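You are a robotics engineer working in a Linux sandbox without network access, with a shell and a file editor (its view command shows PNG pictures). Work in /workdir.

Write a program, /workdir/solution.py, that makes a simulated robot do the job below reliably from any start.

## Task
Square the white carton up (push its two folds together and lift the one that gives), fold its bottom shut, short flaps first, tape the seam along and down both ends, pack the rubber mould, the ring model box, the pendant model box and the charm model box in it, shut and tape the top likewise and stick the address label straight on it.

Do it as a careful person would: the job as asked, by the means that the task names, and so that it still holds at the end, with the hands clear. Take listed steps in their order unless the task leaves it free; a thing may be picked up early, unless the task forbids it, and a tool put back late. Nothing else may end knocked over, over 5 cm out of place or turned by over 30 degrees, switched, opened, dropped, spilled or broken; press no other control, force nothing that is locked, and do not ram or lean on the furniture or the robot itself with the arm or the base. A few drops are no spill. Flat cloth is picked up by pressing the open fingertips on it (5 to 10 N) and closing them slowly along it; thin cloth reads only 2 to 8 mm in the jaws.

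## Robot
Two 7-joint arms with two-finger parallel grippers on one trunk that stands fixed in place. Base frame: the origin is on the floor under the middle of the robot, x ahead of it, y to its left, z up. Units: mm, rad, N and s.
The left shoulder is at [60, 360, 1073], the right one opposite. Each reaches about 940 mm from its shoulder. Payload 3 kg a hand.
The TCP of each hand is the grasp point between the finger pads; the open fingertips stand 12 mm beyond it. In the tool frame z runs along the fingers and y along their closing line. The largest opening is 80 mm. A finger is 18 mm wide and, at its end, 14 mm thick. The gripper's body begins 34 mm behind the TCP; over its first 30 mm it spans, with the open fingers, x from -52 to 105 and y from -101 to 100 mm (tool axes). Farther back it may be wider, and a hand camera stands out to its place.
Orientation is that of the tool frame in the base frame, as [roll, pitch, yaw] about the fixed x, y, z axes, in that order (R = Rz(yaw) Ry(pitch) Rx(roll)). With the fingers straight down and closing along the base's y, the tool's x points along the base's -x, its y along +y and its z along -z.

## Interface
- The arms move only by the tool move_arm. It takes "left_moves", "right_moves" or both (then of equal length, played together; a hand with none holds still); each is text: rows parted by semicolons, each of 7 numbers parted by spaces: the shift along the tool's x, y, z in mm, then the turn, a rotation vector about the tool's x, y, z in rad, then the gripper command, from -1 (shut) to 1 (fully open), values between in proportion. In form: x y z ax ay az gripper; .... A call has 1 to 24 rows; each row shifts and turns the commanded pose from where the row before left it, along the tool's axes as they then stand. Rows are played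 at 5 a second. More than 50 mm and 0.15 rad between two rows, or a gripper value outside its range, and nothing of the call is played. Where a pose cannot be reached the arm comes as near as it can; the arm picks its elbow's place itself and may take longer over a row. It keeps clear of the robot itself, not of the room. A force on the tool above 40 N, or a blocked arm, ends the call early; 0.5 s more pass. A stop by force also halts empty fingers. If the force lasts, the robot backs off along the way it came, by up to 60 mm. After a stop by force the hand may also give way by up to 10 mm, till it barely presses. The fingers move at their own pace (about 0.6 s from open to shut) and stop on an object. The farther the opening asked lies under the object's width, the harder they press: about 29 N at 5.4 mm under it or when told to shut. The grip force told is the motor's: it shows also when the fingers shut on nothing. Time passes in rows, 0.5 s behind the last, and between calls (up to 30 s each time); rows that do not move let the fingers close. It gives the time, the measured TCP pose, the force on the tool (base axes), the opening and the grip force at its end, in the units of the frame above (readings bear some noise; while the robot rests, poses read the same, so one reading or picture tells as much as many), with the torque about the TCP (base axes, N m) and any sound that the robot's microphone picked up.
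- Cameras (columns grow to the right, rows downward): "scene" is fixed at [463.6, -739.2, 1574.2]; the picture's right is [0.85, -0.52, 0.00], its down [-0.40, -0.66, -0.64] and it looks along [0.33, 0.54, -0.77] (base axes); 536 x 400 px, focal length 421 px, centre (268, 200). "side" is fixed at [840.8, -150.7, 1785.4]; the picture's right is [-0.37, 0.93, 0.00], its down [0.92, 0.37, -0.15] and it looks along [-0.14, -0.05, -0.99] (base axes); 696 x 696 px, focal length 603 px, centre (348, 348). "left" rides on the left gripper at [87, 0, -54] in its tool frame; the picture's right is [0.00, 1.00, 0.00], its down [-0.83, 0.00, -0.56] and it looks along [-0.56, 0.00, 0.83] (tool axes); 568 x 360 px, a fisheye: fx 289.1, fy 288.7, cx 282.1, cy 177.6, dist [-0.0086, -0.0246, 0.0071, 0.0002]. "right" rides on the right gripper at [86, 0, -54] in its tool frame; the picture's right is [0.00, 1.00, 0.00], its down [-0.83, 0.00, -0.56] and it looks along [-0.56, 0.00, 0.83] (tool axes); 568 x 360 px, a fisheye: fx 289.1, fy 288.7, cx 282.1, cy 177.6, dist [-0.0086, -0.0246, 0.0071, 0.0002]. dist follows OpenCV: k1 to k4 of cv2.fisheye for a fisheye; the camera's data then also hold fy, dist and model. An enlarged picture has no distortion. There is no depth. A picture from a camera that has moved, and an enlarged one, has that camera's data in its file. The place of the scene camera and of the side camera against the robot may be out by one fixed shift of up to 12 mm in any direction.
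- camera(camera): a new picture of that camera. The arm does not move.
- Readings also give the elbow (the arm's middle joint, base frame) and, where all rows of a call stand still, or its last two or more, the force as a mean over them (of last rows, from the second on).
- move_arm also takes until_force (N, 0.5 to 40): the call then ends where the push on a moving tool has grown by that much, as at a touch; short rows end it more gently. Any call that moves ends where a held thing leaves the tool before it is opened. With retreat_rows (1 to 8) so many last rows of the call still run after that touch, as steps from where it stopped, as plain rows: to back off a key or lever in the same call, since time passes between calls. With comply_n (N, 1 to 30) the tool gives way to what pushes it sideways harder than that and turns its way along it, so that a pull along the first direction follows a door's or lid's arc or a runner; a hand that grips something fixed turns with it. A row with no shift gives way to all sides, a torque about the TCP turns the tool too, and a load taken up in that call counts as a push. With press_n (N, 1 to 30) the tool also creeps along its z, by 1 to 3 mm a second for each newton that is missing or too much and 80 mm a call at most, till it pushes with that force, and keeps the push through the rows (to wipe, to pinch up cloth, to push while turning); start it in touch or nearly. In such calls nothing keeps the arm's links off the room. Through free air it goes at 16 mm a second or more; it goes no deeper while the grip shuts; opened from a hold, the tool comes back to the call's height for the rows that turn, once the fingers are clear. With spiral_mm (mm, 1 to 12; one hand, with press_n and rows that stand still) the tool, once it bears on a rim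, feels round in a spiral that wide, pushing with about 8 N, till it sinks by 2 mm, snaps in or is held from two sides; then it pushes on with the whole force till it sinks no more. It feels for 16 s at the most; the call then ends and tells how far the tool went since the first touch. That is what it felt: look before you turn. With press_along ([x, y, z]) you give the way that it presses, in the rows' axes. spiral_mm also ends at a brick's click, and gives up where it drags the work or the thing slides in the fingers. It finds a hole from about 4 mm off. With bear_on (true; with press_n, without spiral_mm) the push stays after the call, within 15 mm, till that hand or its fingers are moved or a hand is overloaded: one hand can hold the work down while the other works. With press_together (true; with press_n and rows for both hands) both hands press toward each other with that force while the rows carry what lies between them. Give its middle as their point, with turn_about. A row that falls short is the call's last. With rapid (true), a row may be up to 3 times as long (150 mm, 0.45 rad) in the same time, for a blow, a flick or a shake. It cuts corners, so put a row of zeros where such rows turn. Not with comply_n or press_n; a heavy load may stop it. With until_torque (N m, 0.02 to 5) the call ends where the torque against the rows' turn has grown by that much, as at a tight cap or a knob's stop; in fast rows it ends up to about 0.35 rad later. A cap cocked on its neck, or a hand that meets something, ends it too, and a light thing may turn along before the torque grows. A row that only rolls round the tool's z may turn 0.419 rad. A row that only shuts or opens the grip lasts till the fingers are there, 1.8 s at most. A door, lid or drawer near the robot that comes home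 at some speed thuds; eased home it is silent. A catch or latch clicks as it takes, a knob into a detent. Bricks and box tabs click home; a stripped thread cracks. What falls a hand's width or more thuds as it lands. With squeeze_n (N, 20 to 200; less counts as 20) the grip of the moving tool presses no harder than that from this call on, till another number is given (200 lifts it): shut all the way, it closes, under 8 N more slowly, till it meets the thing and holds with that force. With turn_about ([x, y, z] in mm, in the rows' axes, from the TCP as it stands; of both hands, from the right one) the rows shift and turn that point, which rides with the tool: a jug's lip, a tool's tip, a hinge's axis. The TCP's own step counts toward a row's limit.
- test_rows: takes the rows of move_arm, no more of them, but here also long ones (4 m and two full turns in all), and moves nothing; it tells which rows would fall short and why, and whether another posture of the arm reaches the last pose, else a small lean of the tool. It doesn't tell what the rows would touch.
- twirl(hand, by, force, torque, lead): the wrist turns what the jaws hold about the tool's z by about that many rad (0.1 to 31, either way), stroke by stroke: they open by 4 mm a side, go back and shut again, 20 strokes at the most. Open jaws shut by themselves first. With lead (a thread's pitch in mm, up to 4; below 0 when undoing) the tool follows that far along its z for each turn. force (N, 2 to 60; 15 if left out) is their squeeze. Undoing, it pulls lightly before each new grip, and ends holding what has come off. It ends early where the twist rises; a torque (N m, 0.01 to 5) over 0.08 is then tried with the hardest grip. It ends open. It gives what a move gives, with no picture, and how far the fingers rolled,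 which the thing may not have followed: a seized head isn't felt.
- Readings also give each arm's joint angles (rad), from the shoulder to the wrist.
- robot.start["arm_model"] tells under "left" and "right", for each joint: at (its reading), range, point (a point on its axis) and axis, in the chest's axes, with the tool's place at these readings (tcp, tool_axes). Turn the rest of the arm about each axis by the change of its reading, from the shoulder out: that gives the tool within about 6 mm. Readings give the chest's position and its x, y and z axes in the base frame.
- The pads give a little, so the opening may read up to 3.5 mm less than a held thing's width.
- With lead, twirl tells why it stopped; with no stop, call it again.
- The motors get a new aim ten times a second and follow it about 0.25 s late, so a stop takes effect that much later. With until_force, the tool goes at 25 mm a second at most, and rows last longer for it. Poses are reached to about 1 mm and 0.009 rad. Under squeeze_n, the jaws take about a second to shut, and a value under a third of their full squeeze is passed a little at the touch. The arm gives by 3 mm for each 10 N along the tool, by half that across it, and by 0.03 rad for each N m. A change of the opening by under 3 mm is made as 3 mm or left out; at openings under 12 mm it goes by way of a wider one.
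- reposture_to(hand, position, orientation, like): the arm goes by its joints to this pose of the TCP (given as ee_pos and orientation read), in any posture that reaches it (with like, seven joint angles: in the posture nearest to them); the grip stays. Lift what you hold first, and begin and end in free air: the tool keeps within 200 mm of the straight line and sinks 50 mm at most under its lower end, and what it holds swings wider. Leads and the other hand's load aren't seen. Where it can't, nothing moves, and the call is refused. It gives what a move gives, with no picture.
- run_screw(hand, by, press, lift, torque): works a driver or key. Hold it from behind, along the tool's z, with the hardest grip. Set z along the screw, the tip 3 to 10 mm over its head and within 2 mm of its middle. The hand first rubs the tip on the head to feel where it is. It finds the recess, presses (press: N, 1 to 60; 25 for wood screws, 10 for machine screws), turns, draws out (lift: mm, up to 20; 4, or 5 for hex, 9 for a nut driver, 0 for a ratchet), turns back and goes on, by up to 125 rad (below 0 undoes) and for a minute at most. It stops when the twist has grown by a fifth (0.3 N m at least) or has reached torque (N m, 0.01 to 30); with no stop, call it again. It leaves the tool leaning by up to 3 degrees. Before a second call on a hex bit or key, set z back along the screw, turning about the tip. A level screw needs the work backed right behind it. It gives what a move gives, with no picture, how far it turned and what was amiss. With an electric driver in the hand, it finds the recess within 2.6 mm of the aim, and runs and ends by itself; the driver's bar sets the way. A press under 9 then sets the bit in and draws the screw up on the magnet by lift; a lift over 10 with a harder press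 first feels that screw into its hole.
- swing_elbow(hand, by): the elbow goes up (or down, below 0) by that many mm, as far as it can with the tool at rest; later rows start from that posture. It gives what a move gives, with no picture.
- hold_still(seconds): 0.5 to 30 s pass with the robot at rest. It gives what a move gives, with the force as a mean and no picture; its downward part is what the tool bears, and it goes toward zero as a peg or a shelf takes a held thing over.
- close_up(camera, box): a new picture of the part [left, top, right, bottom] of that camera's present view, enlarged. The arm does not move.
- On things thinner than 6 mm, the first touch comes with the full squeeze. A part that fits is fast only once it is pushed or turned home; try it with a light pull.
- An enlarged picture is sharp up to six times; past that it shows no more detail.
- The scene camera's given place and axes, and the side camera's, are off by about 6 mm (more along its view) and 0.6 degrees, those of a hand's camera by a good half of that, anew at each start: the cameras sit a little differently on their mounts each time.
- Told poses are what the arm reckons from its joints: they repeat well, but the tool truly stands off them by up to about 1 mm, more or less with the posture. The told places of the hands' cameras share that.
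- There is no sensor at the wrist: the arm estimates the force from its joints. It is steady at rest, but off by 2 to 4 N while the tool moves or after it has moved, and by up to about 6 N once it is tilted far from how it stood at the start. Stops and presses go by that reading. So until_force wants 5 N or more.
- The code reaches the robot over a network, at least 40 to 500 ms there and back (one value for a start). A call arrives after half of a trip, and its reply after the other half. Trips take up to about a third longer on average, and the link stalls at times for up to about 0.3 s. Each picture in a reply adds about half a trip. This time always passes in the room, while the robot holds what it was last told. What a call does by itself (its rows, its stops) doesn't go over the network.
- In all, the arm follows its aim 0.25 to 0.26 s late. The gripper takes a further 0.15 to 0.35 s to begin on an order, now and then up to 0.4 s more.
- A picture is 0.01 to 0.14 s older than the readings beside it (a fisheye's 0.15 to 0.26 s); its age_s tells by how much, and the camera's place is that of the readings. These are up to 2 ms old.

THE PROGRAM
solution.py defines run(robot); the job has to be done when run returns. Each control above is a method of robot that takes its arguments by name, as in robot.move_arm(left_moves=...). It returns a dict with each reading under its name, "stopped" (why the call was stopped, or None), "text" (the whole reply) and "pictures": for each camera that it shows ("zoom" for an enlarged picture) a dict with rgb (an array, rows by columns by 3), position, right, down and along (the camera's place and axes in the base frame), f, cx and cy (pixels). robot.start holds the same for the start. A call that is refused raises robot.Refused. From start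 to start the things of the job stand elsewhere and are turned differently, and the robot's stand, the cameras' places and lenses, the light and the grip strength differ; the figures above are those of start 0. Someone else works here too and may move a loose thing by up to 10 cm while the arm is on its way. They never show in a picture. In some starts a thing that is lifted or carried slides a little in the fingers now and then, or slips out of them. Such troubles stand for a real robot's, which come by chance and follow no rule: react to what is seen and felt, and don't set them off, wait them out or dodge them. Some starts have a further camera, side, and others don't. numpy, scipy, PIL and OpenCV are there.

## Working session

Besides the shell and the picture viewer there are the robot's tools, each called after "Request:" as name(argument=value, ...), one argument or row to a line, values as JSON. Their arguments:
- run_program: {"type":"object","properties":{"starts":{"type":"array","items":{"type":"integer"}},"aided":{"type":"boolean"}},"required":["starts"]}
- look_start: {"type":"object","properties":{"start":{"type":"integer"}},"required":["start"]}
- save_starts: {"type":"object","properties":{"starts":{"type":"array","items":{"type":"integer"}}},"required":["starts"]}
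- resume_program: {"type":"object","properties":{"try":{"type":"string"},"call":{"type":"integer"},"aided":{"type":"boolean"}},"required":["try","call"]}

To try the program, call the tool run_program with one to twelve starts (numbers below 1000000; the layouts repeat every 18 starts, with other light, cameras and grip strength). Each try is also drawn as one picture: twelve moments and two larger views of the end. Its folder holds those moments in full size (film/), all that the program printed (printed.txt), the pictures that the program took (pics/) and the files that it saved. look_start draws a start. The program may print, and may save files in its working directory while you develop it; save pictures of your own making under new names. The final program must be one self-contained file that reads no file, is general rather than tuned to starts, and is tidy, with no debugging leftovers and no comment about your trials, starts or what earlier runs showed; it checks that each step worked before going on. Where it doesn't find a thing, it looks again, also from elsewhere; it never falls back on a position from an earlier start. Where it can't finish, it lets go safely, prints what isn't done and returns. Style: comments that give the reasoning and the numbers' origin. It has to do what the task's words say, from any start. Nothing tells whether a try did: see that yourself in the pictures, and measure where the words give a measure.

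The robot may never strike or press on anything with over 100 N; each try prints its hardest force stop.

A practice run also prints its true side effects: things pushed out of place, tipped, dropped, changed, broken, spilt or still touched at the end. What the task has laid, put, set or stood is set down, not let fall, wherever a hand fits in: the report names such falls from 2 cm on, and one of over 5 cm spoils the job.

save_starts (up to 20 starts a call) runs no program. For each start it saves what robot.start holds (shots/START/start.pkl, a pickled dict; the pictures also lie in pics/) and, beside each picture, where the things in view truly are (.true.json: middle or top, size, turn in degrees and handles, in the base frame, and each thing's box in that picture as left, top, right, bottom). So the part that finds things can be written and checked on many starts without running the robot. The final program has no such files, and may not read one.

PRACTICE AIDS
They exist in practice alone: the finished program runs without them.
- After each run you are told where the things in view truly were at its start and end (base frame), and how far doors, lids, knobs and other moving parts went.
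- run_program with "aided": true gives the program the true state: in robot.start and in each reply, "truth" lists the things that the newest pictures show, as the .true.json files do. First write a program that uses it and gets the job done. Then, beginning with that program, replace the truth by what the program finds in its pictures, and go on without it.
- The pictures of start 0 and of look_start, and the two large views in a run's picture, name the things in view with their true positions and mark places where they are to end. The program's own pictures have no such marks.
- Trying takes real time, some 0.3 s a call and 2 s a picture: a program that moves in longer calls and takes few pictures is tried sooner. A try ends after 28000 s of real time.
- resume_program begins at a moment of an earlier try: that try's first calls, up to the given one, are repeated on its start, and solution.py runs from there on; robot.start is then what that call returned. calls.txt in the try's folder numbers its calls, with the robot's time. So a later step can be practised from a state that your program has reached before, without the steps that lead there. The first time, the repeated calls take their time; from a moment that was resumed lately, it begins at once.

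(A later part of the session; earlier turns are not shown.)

```bash
cd /workdir && sed -n 280,320p src/g_job.py && cat src/b_arm.py
```

```text
        """Folds one short flap in, which keeps the walls from springing back; it only fits a square carton."""
        rig, eyes = self.rig, self.eyes
        for _ in range(6):
            pictures = self.look_into_mouth()
            if not eyes.recognise("carton", pictures):
                pictures = [eyes.look("left", self.carton.p, self.carton.yaw + 20, 420, 35)]
                check(eyes.recognise("carton", pictures), "the carton did not open")
            if eyes.flap(2, pictures) > 35:
                break
            if abs(eyes.skew - 90) > 1.5:
                rig.shift("right", -WIDTH * cos(eyes.skew) * self.carton.R[:, 0], step=3)
                continue
            rig.grip("left", 0)
            path = rig.travel("left", self.carton @ locking())
            rig.go("left", path[1], step=25)
            rig.go("left", path[2:], step=6)
            rig.go("left", path[::-1], step=25)
            eyes.expect(2, 52)
        rig.go("right", [rig.aim["right"] + self.carton.R @ by for by in (vec(6, 10, 0), vec(40, 40, 0))], step=5)
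        rig.shift("right", 100 * Z)

    def roll(self, axis, angle, shape, grasp):
        """Turns the carton between both hands; gives the pose in which that leaves it."""
        rig, carton = self.rig, self.carton
        axis = carton.R @ axis
        approach, carry, retreat = ({hand: rolling(hand, carton, axis, angle, shape, grasp)[k] for hand in HANDS}
                                    for k in range(3))
        self.take_stand({hand: carton.inverse() @ (approach[hand] + carry[hand] + retreat[hand]) for hand in HANDS}, 40)
        check(not rig.move({hand: approach[hand][:2] for hand in HANDS}, until_force=12),
              "a hand met something beside the carton")
        idle = (rig.force("left") - rig.force("right")) @ axis
        rig.move({hand: approach[hand][2:] for hand in HANDS}, step=4)
        check((rig.force("left") - rig.force("right")) @ axis > idle + 4, "the carton is not between the hands")
        rig.move(carry, step=15, angle=0.1)
        rig.move(retreat, step=10, angle=0.1)
        return rolled(carton, axis, angle, shape)

    def look_over(self):
        eyes = self.eyes
        eyes.find("carton", "left", [eyes.look(hand, self.carton.p, -SIDE[hand] * 50) for hand in HANDS])

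# ---------------------------------------------------------------- the arms

# The gripper as balls in its tool frame, from its stated outline: palm, the palm's corners,
# the block on its back, camera, guiding grip, wrist, and the fingers half open.
HAND_BALLS = np.array(
    [(0, y, -68, 32) for y in (-70, -35, 0, 35, 70)]
    + [(0, y, z, 19) for y in (-86, 86) for z in (-51, -88)]
    + [(-36, 0, -58, 24), (92, 0, -63, 21), (-42, 42, -135, 25)]
    + [(0, 0, z, 48) for z in (-125, -165, -205, -250)]
    + [(0, y, z, 10) for y in (-35, 35) for z in (2, -20)], float)
OPEN_HAND = np.vstack([HAND_BALLS[:-4], [(0, y * k, z, 10) for y, z in ((46, 4), (54, -20)) for k in (-1, 1)]])


def room_for(poses):
    """What a hand and its wrist take up at some poses, with a margin, as boxes."""
    return [pose @ boxes((-85, 85, -85, 85, -340, -40))[0] for pose in poses]


class Arm:
    """Kinematics of one arm, for many postures at once.

    The robot follows rows with the least joint motion, so a path is only as good as the
    posture it starts in. This model plays paths through in advance to choose that posture.
    """

    def __init__(self, start, hand):
        model = start["arm_model"][hand]
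        chest = Pose(start["chest position"], np.array(start["chest axes"]).T)
        self.zero = np.array(model["at"])
        self.low, self.high = np.array(model["range"]).T
        self.points = chest @ np.array(model["point"])
        self.axes = unit(np.array(model["axis"]) @ chest.R.T)
        self.cross = np.array([np.cross(np.eye(3), axis) for axis in self.axes])
        tool_axes = Rotation.from_matrix(np.array(model["tool_axes"]).T).as_matrix()
        self.tool = chest @ Pose(model["tcp"], tool_axes)
        self.shoulder = self.points[1]
        self.side = np.sign(self.shoulder[1])
        self.refused = []       # postures that the robot would not take

    def forward(self, q):
        """Tool place and axes, joint points and joint axes for postures q (n, 7)."""
        R, shift = np.tile(np.eye(3), (len(q), 1, 1)), np.zeros((len(q), 3))
        points, joint_axes = np.empty((2, len(q), 7, 3))
        for i, cross in enumerate(self.cross):
            points[:, i], joint_axes[:, i] = R @ self.points[i] + shift, R @ self.axes[i]
            a = (q[:, i] - self.zero[i])[:, None, None]
            R = R @ (np.eye(3) + np.sin(a) * cross + (1 - np.cos(a)) * (cross @ cross))
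            shift = points[:, i] - R @ self.points[i]
        return R @ self.tool.p + shift, R @ self.tool.R, points, joint_axes

    def follow(self, q, p, R, steps, stops=True):
        """Moves postures to tool poses by damped least squares; gives them with their ease.

        Ease is the least room, in rad or the like, before anything limits the arm.
        With stops, a joint halts 0.1 rad short of its end and the others take over.
        """
        free = np.ones(q.shape, bool)
        for _ in range(steps):
            at, turned, points, joint_axes = self.forward(q)
            # Metres and rad, with a rad of the tool counted as 0.3 m.
            error = np.hstack([(p - at) / 1000, 0.3 * rotvec(R @ turned.transpose(0, 2, 1))])
            J = np.dstack([np.cross(joint_axes, at[:, None] - points) / 1000, 0.3 * joint_axes])
            J *= free[:, :, None]
            square = J.transpose(0, 2, 1) @ J + 1e-5 * np.eye(6)
            change = (J @ np.linalg.solve(square, error[:, :, None]))[:, :, 0]
            q = q + change * 0.4 / np.maximum(np.abs(change).max(1, keepdims=True), 0.4)
            if stops:
                free &= (q > self.low + 0.1) & (q < self.high - 0.1)
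                q = np.clip(q, self.low + 0.1, self.high - 0.1)
        elbow = points[:, 3] - self.shoulder
        housing = points[:, 5] - 80 * self.side * joint_axes[:, 5] - self.shoulder
        room = np.column_stack([
            np.minimum(q - self.low, self.high - q),
            np.maximum(q[:, 3] - 0.47, 0) ** 2 - 0.01,            # reach to spare, in 100 mm
            8 * np.sqrt(np.linalg.eigvalsh(square)[:, 0]) - 0.1,  # singular postures
            (elbow[:, 2] + 170) / 300,                            # elbow near the table
            (elbow[:, 1] * self.side + 240) / 300,                # elbow near the other arm
            (norm(housing) - 215) / 60,                           # wrist near the shoulder
            np.where(norm(error) > 0.003, -1, 1), *[norm(q - each) - 0.3 for each in self.refused]])
        return q, room.min(1)

    def balls(self, q, load=None):
        """Hand, load, wrist housing, forearm and upper arm as balls, for postures q.

        The housing reaches 125 mm along the sixth joint's axis, toward the other arm.
        """
        p, R, points, joint_axes = self.forward(q)
        held = HAND_BALLS if load is None else np.vstack([HAND_BALLS, load])
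        housing = points[:, 5:6] - self.side * joint_axes[:, 5:6] * vec(-20, 30, 80)[:, None]
        links = np.hstack([np.linspace(points[:, 5], points[:, 3], 6, axis=1)[:, 1:],
                           np.linspace(points[:, 2], points[:, 1], 4, axis=1)])
        return np.hstack([carried(p, R, held), np.insert(housing, 3, 49, axis=2), np.insert(links, 3, 60, axis=2)])

    def play(self, q, p, R, blocks, work):
        """Plays paths (one for each posture) through; gives the least ease along each.

        A gap of 50 mm between forearm and room counts as much as a rad at a joint.
        work is a further obstacle, given in the frame of each path's start.
        """
        ease = np.full(len(q), 1.0)
        for i in range(p.shape[1]):
            q, now = self.follow(q, p[:, i], R[:, i], 4)
            forearm = self.balls(q)[:, -12:-4]
            gap = clearance(forearm, blocks)
            forearm[..., :3] = (forearm[..., :3] - p[:, :1]) @ R[:, 0]
            gap = np.minimum(gap, clearance(forearm, work))
            ease = np.minimum(ease, np.minimum(now, gap / 50))
        return ease

    def postures(self, paths, blocks, tries, like=None, work=()):
        """For each of several equally long paths, the best starting posture and its ease."""
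        seeds = np.random.default_rng(0).uniform(
            [-1.5, -0.8, -1.5, 1, -2.5, 0, -3.4], [1.5, 1.4, 1.5, 2.8, 2.5, 3, 1.9], (tries, 7))
        if like is not None:
            seeds[0] = like
        p = np.repeat([[pose.p for pose in path] for path in paths], tries, axis=0)
        R = np.repeat([[pose.R for pose in path] for path in paths], tries, axis=0)
        q = self.follow(np.tile(seeds, (len(paths), 1)), p[:, 0], R[:, 0], 18, False)[0]
        middle = (self.low + self.high) / 2
        q, ease = self.follow(middle + wrap(q - middle, 2 * np.pi), p[:, 0], R[:, 0], 4)
        fit = ease > 0
        if fit.any():
            ease[fit] = self.play(q[fit], p[fit], R[fit], blocks, work)
        # Past 0.45 more ease buys nothing, so the shorter way there decides.
        score = ease if like is None else np.minimum(ease, 0.45) - 0.02 * norm(q - like)
        best = score.reshape(-1, tries).argmax(1) + tries * np.arange(len(paths))
        return q[best], ease[best]


class Rig:
    """The two arms, commanded by poses in the base frame."""

    def __init__(self, robot):
        self.robot = robot
        self.arms = {hand: Arm(robot.start, hand) for hand in HANDS}
        # The plate that the arms stand on, and their columns up to the shoulders.
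        self.trunk = np.vstack([boxes((-300, 100, -400, 400, -900, -333), (-75, 75, -75, 75, -333, 0)) + arm.shoulder
                                for arm in self.arms.values()])
        self.reading = robot.start
        # Rows count from the commanded pose, which under load is not the measured one.
        self.aim = {hand: self.pose(hand) for hand in HANDS}
        self.jaws = {hand: self.opening(hand) for hand in HANDS}
        self.load = {hand: None for hand in HANDS}
        self.room = {}
        self.sounds = []

    def pose(self, hand):
        R = Rotation.from_euler("xyz", self.reading[hand + "_orientation"]).as_matrix()
        return Pose(self.reading[hand + "_ee_pos"], R)

    def force(self, hand):
        return vec(*self.reading[hand + "_force"])

    def opening(self, hand):
        return self.reading[hand + "_opening"]

    def joints(self, hand):
        return vec(*self.reading[hand + "_joint angles"])

    def obstacles(self, *ignored):
        return [box for name, shape in self.room.items() if name not in ignored for box in shape]

    def note(self, reading):
        self.reading = reading
        if reading.get("heard"):
            self.sounds.append(str(reading["heard"]))

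    def heard(self, sound):
        return any(sound in each for each in self.sounds)

    def row(self, hand, pose):
        change = self.aim[hand].inverse() @ pose
        self.aim[hand] = pose
        numbers = [*change.p, *rotvec(change.R), np.clip(self.jaws[hand] / 40 - 1, -1, 1)]
        return " ".join("%.4f" % number for number in numbers)

    def move(self, paths, step=40, angle=0.14, rest=0, **options):
        """Plays each hand's list of poses, together, at so many mm and rad a row.

        Tells whether a touch that was asked for (until_force) ended it.
        """
        fine = subdivide([[self.aim[hand]] + path for hand, path in paths.items()], step, angle)
        fine = [path[1:] + path[-1:] * rest for path in fine]
        for first in range(0, len(fine[0]), 24):
            rows = {hand + "_moves": ";".join(self.row(hand, pose) for pose in path[first:first + 24])
                    for hand, path in zip(paths, fine)}
            self.note(self.robot.move_arm(**rows, **options))
            stop = self.reading["stopped"]
            short = [hand for hand in paths if hand + " hand out of" in self.reading["text"]]
            # A stop leaves both hands at their measured poses.
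            for hand in (HANDS if stop else short):
                self.aim[hand] = self.pose(hand)
            if stop and "until_force" in options:
                return True
            if stop or short:
                raise Trouble(stop or "the %s arm did not reach its pose" % short[0])
        return False

    def go(self, hand, path, **options):
        return self.move({hand: path if isinstance(path, list) else [path]}, **options)

    def shift(self, hand, by, **options):
        return self.go(hand, self.aim[hand] + by, **options)

    def touch(self, hand, by, force=6):
        """Moves by at most so much, until the hand meets something; gives where it did."""
        if not self.shift(hand, by, step=2, until_force=force):
            raise Trouble("the %s hand did not feel what it went for" % hand)
        return self.pose(hand)

    def bear(self, hand, force, along=-Z, most=20):
        """Presses on, by so many mm at most, till the push has grown by about that force; gives the shift.

        The arm gives 0.35 mm or more for each newton, so these steps don't overshoot.
        """
        start, idle = self.aim[hand].p, self.force(hand)
        while norm(self.aim[hand].p - start) < most:
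            missing = force + (self.force(hand) - idle) @ along
            if missing < 0.2 * force:
                return self.aim[hand].p - start
            self.shift(hand, 0.35 * missing * along, step=2.5)
        raise Trouble("the %s hand found nothing to bear on" % hand)

    def grip(self, hand, opening, **options):
        """Jaws that snap onto a hard thing may jolt the arm into a stop, so they get a second go."""
        if opening != self.jaws[hand]:
            self.jaws[hand], pose = opening, self.aim[hand]
            try:
                self.go(hand, pose, **options)
            except Trouble:
                self.go(hand, pose, **options)

    def other_arm(self, hand):
        other = OTHER[hand]
        return self.arms[other].balls(self.joints(other)[None], self.load[other])

    def gaps(self, hand, q):
        """For postures q, the least room to spare; the robot wants 50 mm between its arms."""
        mine, theirs = self.arms[hand].balls(q, self.load[hand]), self.other_arm(hand)

        def between(a, b):
            a, b = a[:, :, None], b[:, None]
            return (norm(a[..., :3] - b[..., :3]) - a[..., 3] - b[..., 3]).min((1, 2))

        return np.min([clearance(mine, self.obstacles()), between(mine, theirs) - 50,
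                       between(mine[:, :-12], mine[:, -4:]) - 20, clearance(mine[:, :-12], self.trunk)], axis=0)

    def routes(self, hand, goal):
        """Joint paths to a posture, straight or by way of one other, best first."""
        arm, here = self.arms[hand], self.joints(hand)
        wanted = min(50, self.gaps(hand, np.array([here, goal])).min() - 5)
        spread = np.linspace(0, 0.9, 120)[:, None] * np.random.default_rng(0).normal(size=(120, 7))
        found = []
        for via in np.clip((here + goal) / 2 + spread, arm.low + 0.1, arm.high - 0.1):
            q = np.vstack([np.linspace(here, via, 16), np.linspace(via, goal, 16)])
            gap = self.gaps(hand, q).min()
            if gap >= wanted and via[3] > 0.7:
                yield [here, via, goal] if found else [here, goal]
            found.append((gap, via))
        gap, via = max(found, key=lambda each: each[0])
        if gap > min(15, wanted):
            yield [here, via, goal]

    def travel(self, hand, *paths, beside=()):
        """Goes through free air to the start of a path, in the posture that suits the path.

        Of several paths, the earlier the better, it takes one that comes easy; gives that path.
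        The posture leaves room for the other hand at the poses beside.
        """
        here = self.joints(hand)
        q, ease = self.arms[hand].postures(subdivide(paths, 25, 0.08), self.obstacles() + room_for(beside),
                                           max(24, 96 // len(paths)), here)
        ease = np.minimum(ease, self.gaps(hand, q) / 100)
        if ease.max() <= 0:
            raise Trouble("the %s arm cannot reach its work" % hand)
        score = np.minimum(ease, 0.3) - 0.02 * norm(q - here) - np.linspace(0, 0.2, len(paths))
        best = np.where(ease > 0, score, -np.inf).argmax()
        self.assume(hand, q[best])
        self.go(hand, paths[best][0])
        return paths[best]

    def assume(self, hand, goal):
        for _ in range(4):
            for route in self.routes(hand, goal):
                # The robot plans long joint moves by itself, in wide swings; hops of at most
                # 0.8 rad go straight, so they stay on the route that was checked.
                hops = [q for a, b in zip(route, route[1:])
                        for q in np.linspace(a, b, int(np.abs(b - a).max() / 0.8) + 2)[1:]]
                done = 0
                while done < len(hops) and self.hop(hand, hops[done]):
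                    done += 1
                if done == len(hops):
                    return
                if done:
                    break
        self.arms[hand].refused.append(goal)
        raise Trouble("the %s arm found no free way" % hand)

    def hop(self, hand, q):
        p, R = self.arms[hand].forward(q[None])[:2]
        try:
            self.note(self.robot.reposture_to(
                hand=hand, position=p[0].tolist(), like=q.tolist(),
                orientation=Rotation.from_matrix(R[0]).as_euler("xyz").tolist()))
        except self.robot.Refused:
            return False
        self.aim[hand] = self.pose(hand)
        if self.reading["stopped"]:
            raise Trouble(self.reading["stopped"])
        return True

    def park(self, hand):
        """Takes a hand up and aside, out of the other's way and view."""
        aside = Pose(vec(420, self.arms[hand].side * 500 - 120, 1180), lean(X, 0))
        if norm(self.aim[hand].p - aside.p) > 10:
            self.travel(hand, [aside])
```

```bash
cd /workdir && cat src/e_eyes.py
```

```text
# ---------------------------------------------------------------- finding things

class Thing:
    """What to look for: the colour and shape of a telling part, and the room the whole takes up."""

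    def __init__(self, colour, shape, bulk=None, detail=None):
        self.colour, self.shape, self.bulk = colour, shape, shape if bulk is None else bulk
        self.detail, self.size = detail, np.ptp(shape, (0, 1))

    def fallen(self):
        """One of the goods as it would be on its other faces."""
        return [Thing(self.colour, brick(*np.sort(np.delete(self.size, up))[::-1], self.size[up])) for up in (0, 1)]

    def locate(self, guess, pictures, rise):
        if self.detail is None:
            return locate(self.shape, guess, pictures, self.colour, rise=rise)
        return locate(np.vstack([self.shape, self.detail]), guess, pictures, None, rise=rise)


GOODS = {"rubber mould": Thing("green", brick(66, 48, 21)),
         "ring model box": Thing("red", brick(52, 52, 36)),
         "pendant model box": Thing("blue", brick(70, 48, 30)),
         "charm model box": Thing("amber", brick(60, 45, 30))}
# The flat carton lies on its left part only. The gun is known by its handle (x toward its
# roll), the feeder by the label on it (x away from the label's free end).
THINGS = {"carton": Thing("white", boxes((-178, 30, -122, 122, 6, 7), (-80, 178, -123, 123, 11, 12),
                                          (-180, 180, -47, 47, 6, 8))),
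          "gun": Thing("red", boxes((-64, 64, -10.5, 10.5, 14, 44)),
                       boxes((-66, 70, -12, 12, 0, 46), (66, 178, -30, 82, 0, 59), (150, 242, -48, 25, 0, 59)),
                       spot(121, 26.5, 55) @ disc(35.7)),
          "feeder": Thing("white", boxes((-57, 57, -38, 38, 74.5, 75)),
                          boxes((-33, 86, -61, 61, 0, 76), (-57, -33, -38, 38, 70, 76))),
          **GOODS}
LEAFLET = Pose(0 * Z, turn(Y, 30)) @ boxes((0, 3, -210, 210, 0, 300))      # an A3 sheet, leaning back
CAMERA = vec(86.5, 0, -54)      # in the tool frame; it looks 34 degrees past the fingers' direction
# Camera x, y, heading and angle from the vertical. They cover the arms' common reach, and their
# headings differ widely so that they also show how the cameras are mounted.
SURVEY = {"left": ((430, 250, 0, 25), (460, -60, 60, 30), (480, 0, -15, 18), (600, 420, -80, 45)),
          "right": ((500, -240, 10, 22), (600, -200, -75, 35), (430, -520, 0, 25), (600, -580, 80, 45))}


def viewpoint(place, yaw, angle):
    R = lean(turn(Z, yaw) @ X, angle - 34)
    return Pose(place - R @ CAMERA, R)


def carton_shape(lower, upper, skew=90):
    """The opened carton: how far in the flaps of each end are, and the angle between its walls.

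    The flaps are listed as far, left, near, right. Shut ones join, as tape hides their seam.
    """
    parts = []
    sides = 2 * [(LENGTH / 2, WIDTH / 2, SHORT_CREASE), (WIDTH / 2, LENGTH / 2, LONG_CREASE)]
    for k, (out, half, height) in enumerate(sides):
        side = spot(0, 0, 0, 90 * k)
        parts.append(side @ boxes((out, out + BOARD, -half, half, -height, height)))
        for end, angle in ((-1, lower[k]), (1, upper[k])):
            crease = side @ Pose(vec(out + BOARD / 2, 0, height), turn(Y, -angle))
            parts.append(crease @ brick(BOARD, 2 * half - 4, FLAP + (angle == 90)) * (1, 1, end))
    return np.vstack(parts) @ np.array([X, vec(cos(skew), sin(skew), 0), Z])


class Eyes:
    """The hand cameras and what they have found; keeps the rig's picture of the room up to date."""

    def __init__(self, rig):
        self.rig = rig
        self.mounts, self.bench_colour, self.places, self.heights = {}, {}, {}, {}
        self.things, self.rounds = dict(THINGS), dict.fromkeys(HANDS, 0)
        self.lifted = set()                             # the goods that may have fallen over
        self.top = self.front = self.right = self.left = None
        self.lower = self.upper = self.skew = None      # of the carton, once it is opened

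    def shoot(self, hand):
        rig = self.rig
        picture = Picture(rig.robot.camera(camera=hand)["pictures"][hand], hand)
        jaw = rig.opening(hand) / 2
        finger = boxes((-11, 11, jaw - 2, jaw + 19, -34, 13), (-14, 16, jaw - 3, jaw + 35, -34, -12),
                       (-30, 33, 0, 100, -45, -31))
        picture.hide(rig.pose(hand) @ np.vstack([finger, finger * (1, -1, 1)]))
        if rig.load[hand] is not None:
            picture.hide(rig.pose(hand) @ (1.15 * rig.load[hand][None, :, :3]))
        picture.hide(np.array([ball[:3] + 0.9 * ball[3] * (2 * CORNERS - 1) @ picture.pose.R.T
                               for ball in rig.other_arm(hand)[0]
                               if (picture.pose.inverse() @ ball[:3])[2] > ball[3]]).reshape(-1, 8, 3))
        if self.mounts:
            picture.pose = picture.told @ self.mounts[hand]
            picture.sort_colours(self.bench_colour[hand])
        return picture

    def look(self, hand, target, yaw, distance=360, angle=35):
        """A picture of a point, from as near that heading as the arm comes with ease."""
        views = []
        for aside in (0, -20, 20, -45, 45, -75, 75):
            for slant in (angle, angle - 15, angle + 10):
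                ray = turn(Z, yaw + aside) @ vec(sin(slant), 0, -cos(slant))
                # The fingers hide the far side of the picture, so the camera aims beyond the point.
                views.append([viewpoint(target - distance * ray, yaw + aside, slant + 8)])
        self.rig.travel(hand, *views)
        return self.shoot(hand)

    def look_round(self, hand):
        """Pictures of that hand's half of the bench, from other places each time."""
        dx, dy, turned = ((0, 0, 0), (-30, 40, 10), (-30, -40, -10))[self.rounds[hand] % 3]
        self.rounds[hand] += 1
        self.rig.park(OTHER[hand])
        pictures = []
        for x, y, yaw, angle in SURVEY[hand]:
            self.rig.travel(hand, [viewpoint(vec(x + dx, y + dy, 1180), yaw + turned, angle)])
            pictures.append(self.shoot(hand))
        return pictures

    def survey(self):
        """Calibrates the cameras and finds the bench and all on it."""
        rig = self.rig
        lowest = min(rig.pose(hand).p[2] for hand in HANDS)
        rig.room["bench"] = boxes((200, 2000, -1500, 1500, 0, min(lowest, 980) - 40))
        pictures = self.look_round("left") + self.look_round("right")
        details = shared_details(pictures, lowest - 270)
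        self.mounts, points = calibrate(pictures, *details)
        for hand in HANDS:
            pixels = np.vstack([p.rgb[p.seen > 0.99] for p in pictures if p.hand == hand]).astype(float)
            self.bench_colour[hand] = np.median(pixels[pixels[:, 0] > 1.4 * pixels[:, 2]], axis=0)
        for picture in pictures:
            picture.pose = picture.told @ self.mounts[picture.hand]
            picture.sort_colours(self.bench_colour[picture.hand])
        # The lowest details are those on the flat carton; each thing found then tells the height better.
        self.top = np.percentile(points[:, 2], 5) - 6
        self.furnish(pictures, points, rise=8)
        seen = self.top - 1

        probes = [Pose(p, lean(X, 0)) for p in self.free_spots(vec(500, -400, 0), 50)]
        room = clearance(carried(*stacked(probes), OPEN_HAND), rig.obstacles("bench"))
        rig.travel("right", *[[probes[i] + 50 * Z, probes[i]] for i in np.flatnonzero(room > 20)[:30]])
        self.top = rig.touch("right", -75 * Z).p[2] - TIP - 0.5
        rig.shift("right", 120 * Z)
        self.mounts, points = calibrate(pictures, *details, rise=self.top - seen)
        for picture in pictures:
            picture.pose = picture.told @ self.mounts[picture.hand]
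        self.furnish(pictures, points)

    def furnish(self, pictures, points, rise=0):
        cells = plan(self.top, 2)
        bench = shown(pictures, cells, "bench") > 0.5
        self.front = cells[stretch(bench.sum(1), 0.3)[0], 0, 0]
        self.right, self.left = cells[0, stretch(bench.sum(0), 0.3), 1]
        # The benches on either side are not mapped; the arms keep above and off them.
        self.rig.room["bench"] = boxes((self.front, 2000, -1500, 1500, 0, self.top))
        self.rig.room["neighbours"] = boxes(*[
            (self.front + back, 2000, edge + side * aside, side * 1500, 0, self.top + height)
            for edge, side in ((self.left, 1), (self.right, -1))
            for back, aside, height in ((0, 30, 45), (300, 100, 280))])
        for name in THINGS:
            if not self.recognise(name, pictures, rise):
                raise Trouble("the %s was not found" % name)
            if rise:
                self.top = np.median(list(self.heights.values()))
        self.find_leaflet(pictures, points)

    def find_leaflet(self, pictures, points):
        """Its print gives many details in one leaning plane; its outline then gives its ends."""
        points = points[(points[:, 1] < self.left) & (points[:, 1] > self.right) & (points[:, 0] > self.front)]
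        points = points[distances(points, self.rig.obstacles("leaflet")) > 15]
        votes = []
        for yaw in range(-45, 46):
            local = spot(0, 0, self.top, yaw).inverse() @ points
            foot = local[:, 0] - local[:, 2] * sin(30) / cos(30)
            for x in foot[::len(foot) // 40 + 1]:
                along = local[np.abs(foot - x) < 4, 1]
                votes.append((len(along), x, np.percentile(along, [5, 95]).mean(), yaw))
        if votes:
            _, x, y, yaw = max(votes)
            guess = spot(0, 0, self.top, yaw) @ spot(x, y, 0)
            self.rig.room["leaflet"] = locate(LEAFLET, guess, pictures, "white", 40)[0] @ LEAFLET

    def recognise(self, name, pictures, rise=2):
        """Finds a thing in these pictures, where it was or else anywhere; gives its pose or None."""
        if name == "carton" and self.skew:
            return self.measure_carton(pictures)
        known, rig = self.things[name], self.rig

        def guesses():
            if name in self.places:
                yield known, spot(*self.places[name].p[:2], self.top, self.places[name].yaw)
            others = np.reshape(rig.obstacles(name, "bench", "neighbours"), (-1, 8, 3))
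            rest = [picture.without(others) for picture in pictures]
            for thing in [known] + (known.fallen() if name in self.lifted else []):
                for guess in search(thing.shape, rest, thing.colour, self.top, rig.obstacles(name)):
                    yield thing, self.facing(name, guess, pictures)
                    if name in GOODS:
                        yield thing, guess @ spot(0, 0, 0, 70)

        def fits():
            for thing, guess in guesses():
                pose, share = thing.locate(guess, pictures, rise)
                # The label's red band is too narrow to tell its ends apart before the fit.
                yield (thing, self.facing(name, pose, pictures) if name == "feeder" else pose), share

        found = best_fit(fits(), 0.6)
        if found:
            self.things[name], place = found
            self.heights[name] = place.p[2]
            # The cameras' places are least sure along their view, so that is the way to the bench.
            view = np.mean([unit(place.p - picture.pose.p) for picture in pictures], axis=0)
            return self.place(name, place + view * (self.top - place.p[2]) / view[2])

    def place(self, name, pose):
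        opened = name == "carton" and self.skew
        bulk = carton_shape(self.lower, self.upper, self.skew) if opened else self.things[name].bulk
        self.places[name], self.rig.room[name] = pose, pose @ bulk
        return pose

    def measure_carton(self, pictures):
        """Fits the opened carton's pose, skew and upper flaps, from where it was or near there."""
        was = self.places["carton"]

        def pose(numbers):
            return Pose(was.p + vec(*numbers[:2], 0), turn(Z, numbers[2]) @ was.R)

        def model(numbers):
            return pose(numbers) @ carton_shape(self.lower, numbers[4:], numbers[3])

        def fits():
            spread = vec(14, 14, 4, 6, *np.where(self.upper == 90, 0, 14))
            shifts = np.mgrid[-90:91:45, -90:91:45, -24:25:24].reshape(3, -1).T
            for shift in shifts[np.argsort(norm(shifts / spread[:3]))[:35]]:
                numbers, share = fit(model, vec(*shift, self.skew, *self.upper), spread, pictures)
                # One edge may pass for another, so a fit far from where it was has to be the better.
                yield numbers, share - 0.12 * (norm(numbers[:2]) > 25)

        numbers = best_fit(fits(), 0.65)
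        if numbers is not None:
            self.skew, self.upper = numbers[3], numbers[4:]
            return self.place("carton", pose(numbers))

    def flap(self, k, pictures):
        """The angle of an upper flap. A fit only tries angles near the expected one; this tries all."""
        def support(angle):
            upper = np.where(np.arange(4) == k, angle, self.upper)
            shape = self.places["carton"] @ carton_shape(self.lower, upper, self.skew)
            return sum((picture.edges(shape, None, 2)[2].max(1) - 0.6).sum() for picture in pictures)

        # A flap in view adds about 50 at its true angle.
        best = max(range(-8, 91, 4), key=support)
        if support(best) > support(self.upper[k]) + 25:
            self.expect(k, best)
        return self.upper[k]

    def expect(self, flaps, angles):
        """Takes it that some upper flaps now stand at such angles."""
        self.upper = self.upper.copy()
        self.upper[flaps] = angles
        self.place("carton", self.places["carton"])

    def taped(self, end, picture):
        """Whether tape runs along half the seam and some 45 mm down that end (1: far, -1: near).

        Tape has over three times as much red to its blue as the card beside it. On the lid the
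        glare of a lamp may bleach half of it.
        """
        lid = np.linspace(vec(5 * end, 0, LID), vec(100 * end, 0, LID), 12)
        wall = np.linspace(vec(OUTER[0] * end, 0, LID - 10), vec(OUTER[0] * end, 0, LID - 48), 12)
        points = np.vstack([lid, wall]) + vec(0, -45, 45)[:, None, None] * Y
        warmth = sample(picture.shade, picture.project(self.places["carton"] @ points)) @ vec(0, 1, -1) / 1.5
        on_lid, on_wall = (warmth[0] - warmth[1:].mean(0)).reshape(2, -1)
        return np.mean(on_lid > 0.2) > 0.4 and np.mean(on_wall > 0.35) > 0.8

    def sees_packed(self, name):
        """Looks down into the open carton for one of the goods; a quarter of its top will do."""
        carton = self.places["carton"]
        picture = self.look("right", carton.p, carton.yaw, 380, 5)
        inside = np.insert(np.dstack(np.mgrid[-100:101:2, -72:73:2]), 2, 0, axis=2)
        return 4 * shown([picture], carton @ inside, GOODS[name].colour).sum() > 650

    @staticmethod
    def facing(name, guess, pictures):
        """Settles which way round an oblong lies."""
        def evidence(pose):
            if name == "gun":
                return shown(pictures, pose @ boxes((100, 145, 5, 45, 50, 58)), "red", "amber").mean()
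            if name == "feeder":
                return shown(pictures, pose @ boxes((-17, -10, -28, 28, 74, 75)), "red").mean()
            return pose.R[:, 0] @ vec(0.3, -1, 0)

        return max(guess, guess @ spot(0, 0, 0, 180), key=evidence)

    def find(self, name, hand, pictures):
        """Like recognise, but looks again, and then from all round, if the thing isn't seen."""
        place = self.recognise(name, pictures) if pictures else None
        for yaw, angle in ((0, 25), (-90 * SIDE[hand], 15)):
            if not place and name in self.places:
                place = self.recognise(name, [self.look(hand, self.places[name].p, yaw, 420, angle)])
        for each in (hand, OTHER[hand]):
            place = place or self.recognise(name, self.look_round(each))
        if not place:
            raise Trouble("the %s was not found" % name)
        return place

    def free_spots(self, near, margin, swept=()):
        """Points well within the bench's edges with so much room round them, the nearest first."""
        points = plan(self.top, 16).reshape(-1, 3)
        x, y = points.T[:2]
        points = points[np.min([x - self.front, y - self.right, self.left - y], axis=0) > min(margin, 55)]
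        room = distances(points, self.rig.obstacles("bench"))
        for ball in swept:
            if ball[2] - ball[3] < self.top + 50:
                room = np.minimum(room, norm(points[:, :2] - ball[:2]) - ball[3])
        return sorted(points[room > margin], key=lambda p: norm((p - near)[:2]))
```

```bash
cd /workdir && cat src/d_paths.py
```

```text
# ---------------------------------------------------------------- hand paths
# Each is given in the frame of the thing worked on, so that the same path serves to choose
# a place for the work and to do it. The squared carton's frame lies amid its walls, x along
# its length (away from the robot), y to the left, z up.

LENGTH, WIDTH, BOARD, FLAP = 210, 150, 3.5, 76      # inside; the wall creases are inside, too
LONG_CREASE, SHORT_CREASE = 48, 44.5                # the flaps' creases, from the walls' middle
RIM = LONG_CREASE + FLAP                            # the edge of an upright long flap
LID = LONG_CREASE + BOARD / 2                       # the outside of a shut end
OUTER = vec(LENGTH / 2 + BOARD, WIDTH / 2 + BOARD)  # the outside of the walls
FLAT = LENGTH + WIDTH + 1                           # fold to fold, as delivered
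FOLDED = 30                                         # a flap that rests farther in has been folded
TIP = 12                                            # fingertips beyond the TCP
SIDE = {"left": 1, "right": -1}


def fingertips(point, toward, tilt):
    """A leaning hand whose lowest fingertip edge (the tips are 18 wide) is at a height."""
    return Pose(point + 9 * abs(sin(tilt)) * Z, lean(toward, tilt)).back(TIP)


def before(grasp):
    """Short of a grasp, where the hand's camera sees the whole thing; a raised camera needs less distance."""
    return grasp + (45 - 95 * max(grasp.R[2, 0], 0)) * grasp.R[:, 0] * (1, 1, 0) + 100 * Z


def dragging(height):
    """Ways to bear on the middle of the flat or shut carton. Only upright pads grip card."""
    return [fingertips(height * Z, toward, 0) for toward in (Y, X, -Y, -X)]


def pinching(upper):
    """Ways to take the open carton by a long flap that is still upright, 15 mm below its edge."""
    return [Pose(vec(0, (2 - k) * (OUTER[1] - BOARD / 2), LONG_CREASE)
                 + (FLAP - 15) * vec(0, (k - 2) * sin(upper[k]), cos(upper[k])), lean(toward, 0))
            for toward in (X, -X) for k in (3, 1) if upper[k] < FOLDED]


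SLIDE = 80      # the carton slides along as it opens, which leaves both hands room at its ends
OPENING = (0, 2, 8, 8.3, 8.6, 9, 10, 12, 14, 16, 20, *range(24, 91, 6))


def squaring(hand, angle):
    """A hand on its fold of the carton opened by an angle (frame: under the flat carton's middle).

    The right fingers lean, so that the fold rides on them and can turn. The squeeze of
    10 mm (20 N) makes the carton open rather than lift, and is eased once it has. From
    54 degrees on the wall bears on the block on the left hand's back instead; that hand
    rises a little faster than the wall, which would else wedge under it.
    """
    squeeze = np.interp(angle, [0, 2, 8, 9, 16, 40, 66, 90], [0, 3, 3, 10, 10, 3, 5, 3]) * X
    fold = (np.interp(angle, [20, 72], [0, SLIDE]) - FLAT / 2) * X
    wall = X * cos(angle) + Z * sin(angle)
    proud = BOARD * sin(angle) * X
    if hand == "right":
        foot = vec(LENGTH + 7, 0, np.interp(angle, [0, 2, 20, 60], [15, 10, 10, 13]))
        return Pose(fold + foot + WIDTH * wall + proud - squeeze, lean(-X, -15))
    R = lean(X, np.clip((angle - 50) / 4, 0, 10))
    if angle < 54:
        return Pose(fold + vec(-9, 0, np.interp(angle, [36, 42, 48], [15, 16, 20])) + squeeze, R)
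    return Pose(fold + 8 * Z + 66 * wall - proud + squeeze - R @ vec(-46, 0, -38), R)


def beside_fold(hand, height):
    return squaring(hand, 0) + vec(-12 * SIDE[hand], 0, height)


LYING = Pose(vec(SLIDE + (LENGTH - FLAT) / 2, 0, OUTER[1]), turn(X, 90))    # where squaring leaves it


def locking():
    """The left hand folds in the near short flap of the lying carton.

    The hand is nearly level, with the upper long flap between palm and camera, and turns
    toward the opening so that the palm stays off the wall's edge. The push of 4 N could swing
    the light carton round, so the fingertip also drags it down onto the bench.
    """
    path = []
    for angle in range(-20, 111, 10):
        R = turn(X, -90) @ lean(-turn(Z, np.clip(angle / 2, 15, 47)) @ X, -82)
        corner = vec(-OUTER[0], 25 - angle / 10, SHORT_CREASE) + 48 * vec(sin(angle), 0, cos(angle))
        path.append(Pose(corner - R @ vec(0, -14, TIP), R))
    return [path[0].back(15) + 170 * Y, path[0].back(15)] + path


def rolled(carton, axis, angle, shape):
    """A carton's pose turned about a level axis through it, and resting on the bench again."""
    turned = Pose(carton.p, turn(axis, angle) @ carton.R)
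    return turned + ((carton @ shape)[..., 2].min() - (turned @ shape)[..., 2].min()) * Z


def rolling(hand, carton, axis, angle, shape, grasp):
    """One of two level hands that take the carton between them and roll its top away.

    axis points to the left hand, grasp is that hand's point on the carton. The cameras start
    underneath, as only then the wrists have half a turn to go. The hands rock on their
    fingertips by 6 degrees to keep camera and wrist off the bench. 4.5 mm of squeeze a
    side make 9 N. Gives approach, carry and retreat.
    """
    inward, point = -SIDE[hand] * axis, carton.R @ grasp
    point = point - (point @ axis) * (axis + inward)
    grip = carton.inverse() @ Pose(carton.p + point, axes(inward, np.cross(Z, inward)))

    def hold(roll, lift, gap):
        rocked = grip @ Pose(0 * Z, turn(Y, 6 * cos(roll)))
        return (rolled(carton, axis, roll, shape) @ rocked).back(TIP) + (lift * Z - gap * inward)

    return ([hold(0, 130, 45), hold(0, 0, 25), hold(0, 0, -4.5)],
            [hold(roll, 14, -4.5) for roll in range(0, angle + 1, 10)] + [hold(angle, 1, -4.5)],
            [hold(angle, 1, 25), hold(angle, 130, 45)])


def creasing(end, start=0):
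    """The right hand folds a short flap (end: 1 far, -1 near) in from some angle to past level.

    Pushed on its face, a flap would slide the light carton away; so the pads bear on its
    edge and drag that round. The right long flap stands between palm and camera, and the
    camera's stalk over it limits the depth.
    """
    def at(angle, above):
        crease = vec(end * (OUTER[0] - BOARD / 2), -32, SHORT_CREASE)
        return fingertips(crease + FLAP * vec(-end * sin(angle), 0, cos(angle)) + above * Z, Y, -8)

    arc = [at(a, np.interp(a, [0, 50], [-6, -2])) for a in np.linspace(start, 103, 24)]
    return [at(start, 125 - FLAP * cos(start)), at(start, 8)] + arc + [at(90, 125)]


def spreading(hand):
    """A hand hooks its fingers over the long flap on its side and bends it out; it stays at about 6 degrees."""
    inward = -SIDE[hand] * Y
    R = lean(inward, 45)
    return [Pose((FLAP * sin(angle) - WIDTH / 2) * inward + (LONG_CREASE + FLAP * cos(angle) + above) * Z
                 - R @ vec(9, 0, -2), R)
            for angle, above in ((-30, 100), (11, 30), (11, 0), (0, 0), (-11, 0), (-22, 0))]


def holding_short_flaps(gap=0):
    """The open right hand keeps both short flaps down, leaving the left long flap room.

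    It comes down astride the gap between their edges, and follows the higher edge inward.
    """
    return [fingertips(vec(x * gap, y, SHORT_CREASE + z), Y, -8)
            for x, y, z in ((0, -32, 190), (1, -32, 95), (1, -34, 48), (-1.5, -38, 20), (-2, -42, -14))]


def folding(hand, start=0):
    """A hand drags the edge of the long flap on its side round by the ends of its pads.

    It presses by 7 mm, which makes 12 N. The left hand leans far, to leave the right one room;
    it nudges the carton by 5 mm, so that the edge is sure to lie amid its pads. Once the flap
    lies flat against the fingertips, their lower rim takes over. Gives approach, both halves
    of the fold, and the way back as the flap springs up.
    """
    inward, (tilt, nudge) = -SIDE[hand] * Y, (45, 5) if hand == "left" else (20, 1)

    def flap(angle):
        return Z * cos(angle) + inward * sin(angle)

    def at(angle, beyond, short=0):
        crease = LONG_CREASE * Z + (nudge - short - OUTER[1] + BOARD / 2) * inward
        rolled_on = np.interp(angle, [45, 90], [0, 1]) * Z - 9 * (flap(max(angle, 90 - tilt)) - flap(90 - tilt))
        return Pose(crease + (FLAP + 1 + beyond) * flap(angle) + rolled_on, lean(inward, tilt)).back(TIP + 1)

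    return ([at(-30, 125), at(start, 40, 20), at(start, 0, 4 * nudge), at(start, 0)],
            [at(a, -7) for a in np.linspace(start, 40, 10)], [at(a, -7) for a in range(45, 96, 5)],
            [at(a, -7) for a in range(90, 39, -10)] + [at(30, 45), at(-30, 125)])


def holding_long_flaps():
    """The left hand keeps both long flaps down at the near end, a pad on each."""
    return [fingertips(vec(-60, 0, LID + z), X, 12) for z in (115, 70, -6)]


def steadying():
    """The left hand gives way to the tape gun, then bears on the lid beside the seam."""
    return [fingertips(vec(-70, 0, LID + 70), X, 18), fingertips(vec(-60, 170, LID + 80), turn(Z, -40) @ X, 30)] + [
        fingertips(vec(-20, y, LID + z), -Y, 30) for y, z in ((130, 70), (55, 30), (55, 3))]


# The tape gun's frame lies at its roller, x from handle to nose, y toward the blade.
# The hand takes the handle as near the roller as it goes. A weak grip would let the nose sink,
# so the hand leans till its camera lies over the handle's end and stops that.
GUN_GRIP = Pose(vec(-184, 33, -3), lean(X, 14))
ROLLER = 12


def gun_at(x, z, swing, twist=0):
    """The hand with the roller over the seam, the nose down, then swung toward the near end.

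    A twist turns the hand on by itself, which presses the roller that way as a spring would.
    """
    nose = -Z * cos(swing) - X * sin(swing)
    hand = Pose(vec(x, 0, LID + z), np.column_stack([nose, np.cross(-Y, nose), -Y])) @ GUN_GRIP
    return Pose(hand.p, turn(Y, twist) @ hand.R)


def taping(onward):
    """The gun's way in parts: to the far wall, up it, onto the lid, along the seam in two
    stretches, round the near corner, down the near wall, the cut, and away.

    On the far wall the gun pries weak jaws apart, and only a growing twist keeps up the 4 N
    that the tape needs. At the corners the roller eases off, lest it catch on the edges. For
    the cut the gun swings back on its roller till the blade meets the wall. The hand comes back
    by 540 mm in all, nearly its whole reach, so between the stretches the carton may slide onward.
    """
    wall = OUTER[0] + ROLLER
    return [[gun_at(*k) + (i > 3) * onward * X for k in part] for i, part in enumerate((
        ((wall + 20, 105, 10), (wall + 20, 30, 10), (wall + 12, -60, 10)),
        ((wall, -60, 10, 4), (wall, -6, 10, 13)),
        ((wall, -5, 10), (wall - 2, 12, 16), (105, 20, 24), (100, 10, 24), (88, 9, 20)),
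        ((40, 9, 15),),
        ((40, 9, 15), (-20, 9, 0), (-100, 9, -15)),
        ((-108, 10, -18), (-117, 8, -42), (-wall, 0, -62), (-wall - 1, -10, -70)),
        ((5 - wall, -58, -70),),
        [(deeper - wall, -58, swing) for deeper, swing in ((4, -45), (4, -41), (4, -38), (4, -35), (2, -33))],
        ((-wall - 25, -58, -35), (-wall - 25, 70, -20))))]


# The hand fits into the carton only at its middle, palm along it, and leaning so far that the
# camera tucks in under the wrist. Then it is 146 mm wide, with the TCP 21 mm from a long wall.
# Any deeper than DEEPEST the wrist would wedge against the other long flap.
STOOP, INSET, DEEPEST = 32, 21, -4
FLOOR = BOARD / 2 - LONG_CREASE


def holds(size, to_pack):
    """The ways to take one of the goods, the roomiest for the jaws first.

    To pack it, the leaning hand takes it by its very top, so that it will clear the wall by
    5 mm. The flat mould is held so that it dips, as it would else not reach the floor.
    Just to move it, the hand may turn a little from what is near, and lean till camera or block
    nears the bench. A thing on edge is best taken leaning so far that the hand can lay it flat.
    """
    ways = [(toward, abs(size @ toward) / 2) for toward in (X, -X, Y, -Y)]
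    if to_pack:
        dip = 16 if size[2] < 25 else 2
        inset = INSET - 5 - size[2] * sin(dip)
        return [Pose((half - inset) * toward + (size + 3) * Z, lean(toward, STOOP - dip)) for toward, half in ways]
    righting = [Pose((4 - half) * toward + (size - 12) * Z, lean(toward, 35)) for toward, half in ways[2:]]
    return (righting if on_edge(size) else []) + [
        Pose(k * (half - 12) * toward + (size - 5 + abs(tilt) / 10) * Z, lean(turn(Z, askew) @ toward, tilt))
        for pair, askew in ((ways[:2], 0), (ways[2:], 0), (ways[:2], 15), (ways[:2], -15))
        for tilt in (0, -15, 15, -30, 25, -42) for k in (0, -1, 1) for toward, half in pair]


def on_edge(size):
    return size[2] > size[1]


def laid_flat(size, grasp):
    """A grasp on a thing on edge, in the frame of that thing as it will lie with the hand's side up."""
    up = -np.sign(grasp.R[1, 2]) * Y
    return Pose((size[2] * Z - size[1] * up) / 2, axes(up, X if size[2] > size[0] else Z)).inverse() @ grasp


def packing(side, height, aside=0):
    """The hand goes down along a long wall (1: left, -1: right) to a height over the floor.

    It sidesteps, so that load, camera and block each pass the flaps' edges with room to spare.
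    For the block it also stoops 6 degrees more, which makes it 7 mm narrower.
    """
    way = ((-7, 90, 0), (-7, 45, 0), (-7, 17, 0), (5, 11, 0), (5, -2, 0), (-4, -45, 6), (-4, -71, 6),
           (-3, -85, 0), (-3, max(FLOOR + height, DEEPEST) - RIM, 0))
    return [Pose(vec(0, side * (WIDTH / 2 - INSET + y + aside), RIM + z), lean(side * Y, STOOP + more))
            for y, z, more in way]


def holding_label(slope, above, ahead=0):
    """The left hand with the label's free end (label's frame; x away from that end).

    The first 38 mm stay straight in the jaws, sloping down to where the label bends.
    """
    R = axes(X * cos(slope) - Z * sin(slope), X * sin(slope) + Z * cos(slope))
    return Pose(vec(ahead - 19, 0, above), R).back(31)


def peeling():
    """The left hand goes round the label's free end and lifts it off; any flatter, its wrist might not reach."""
    return [holding_label(42, *k) for k in ((0, -25), (0, 0), (40, 0), (150, -30))]


def labelling():
    """The label's drooping end lands first and stays put while the rest comes down on the lid.
    Gives that way, and the way on which the jaws then slip off the glue."""
    return [[holding_label(*k) for k in part] for part in (
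        ((30, 140, 15), (30, 70, 15), (30, 50, 15), (33, 35, 6), (38, 20, 0), (45, 4, -3)),
        ((45, 9, -18), (45, 11, -40)))]


def dabbing(x, tilt=0):
    """The right hand comes down onto the label; leaning, it leaves the left one room."""
    return [fingertips(vec(x + (z - 4) * sin(tilt), 0, z), -X, tilt) for z in (90, 4)]
```

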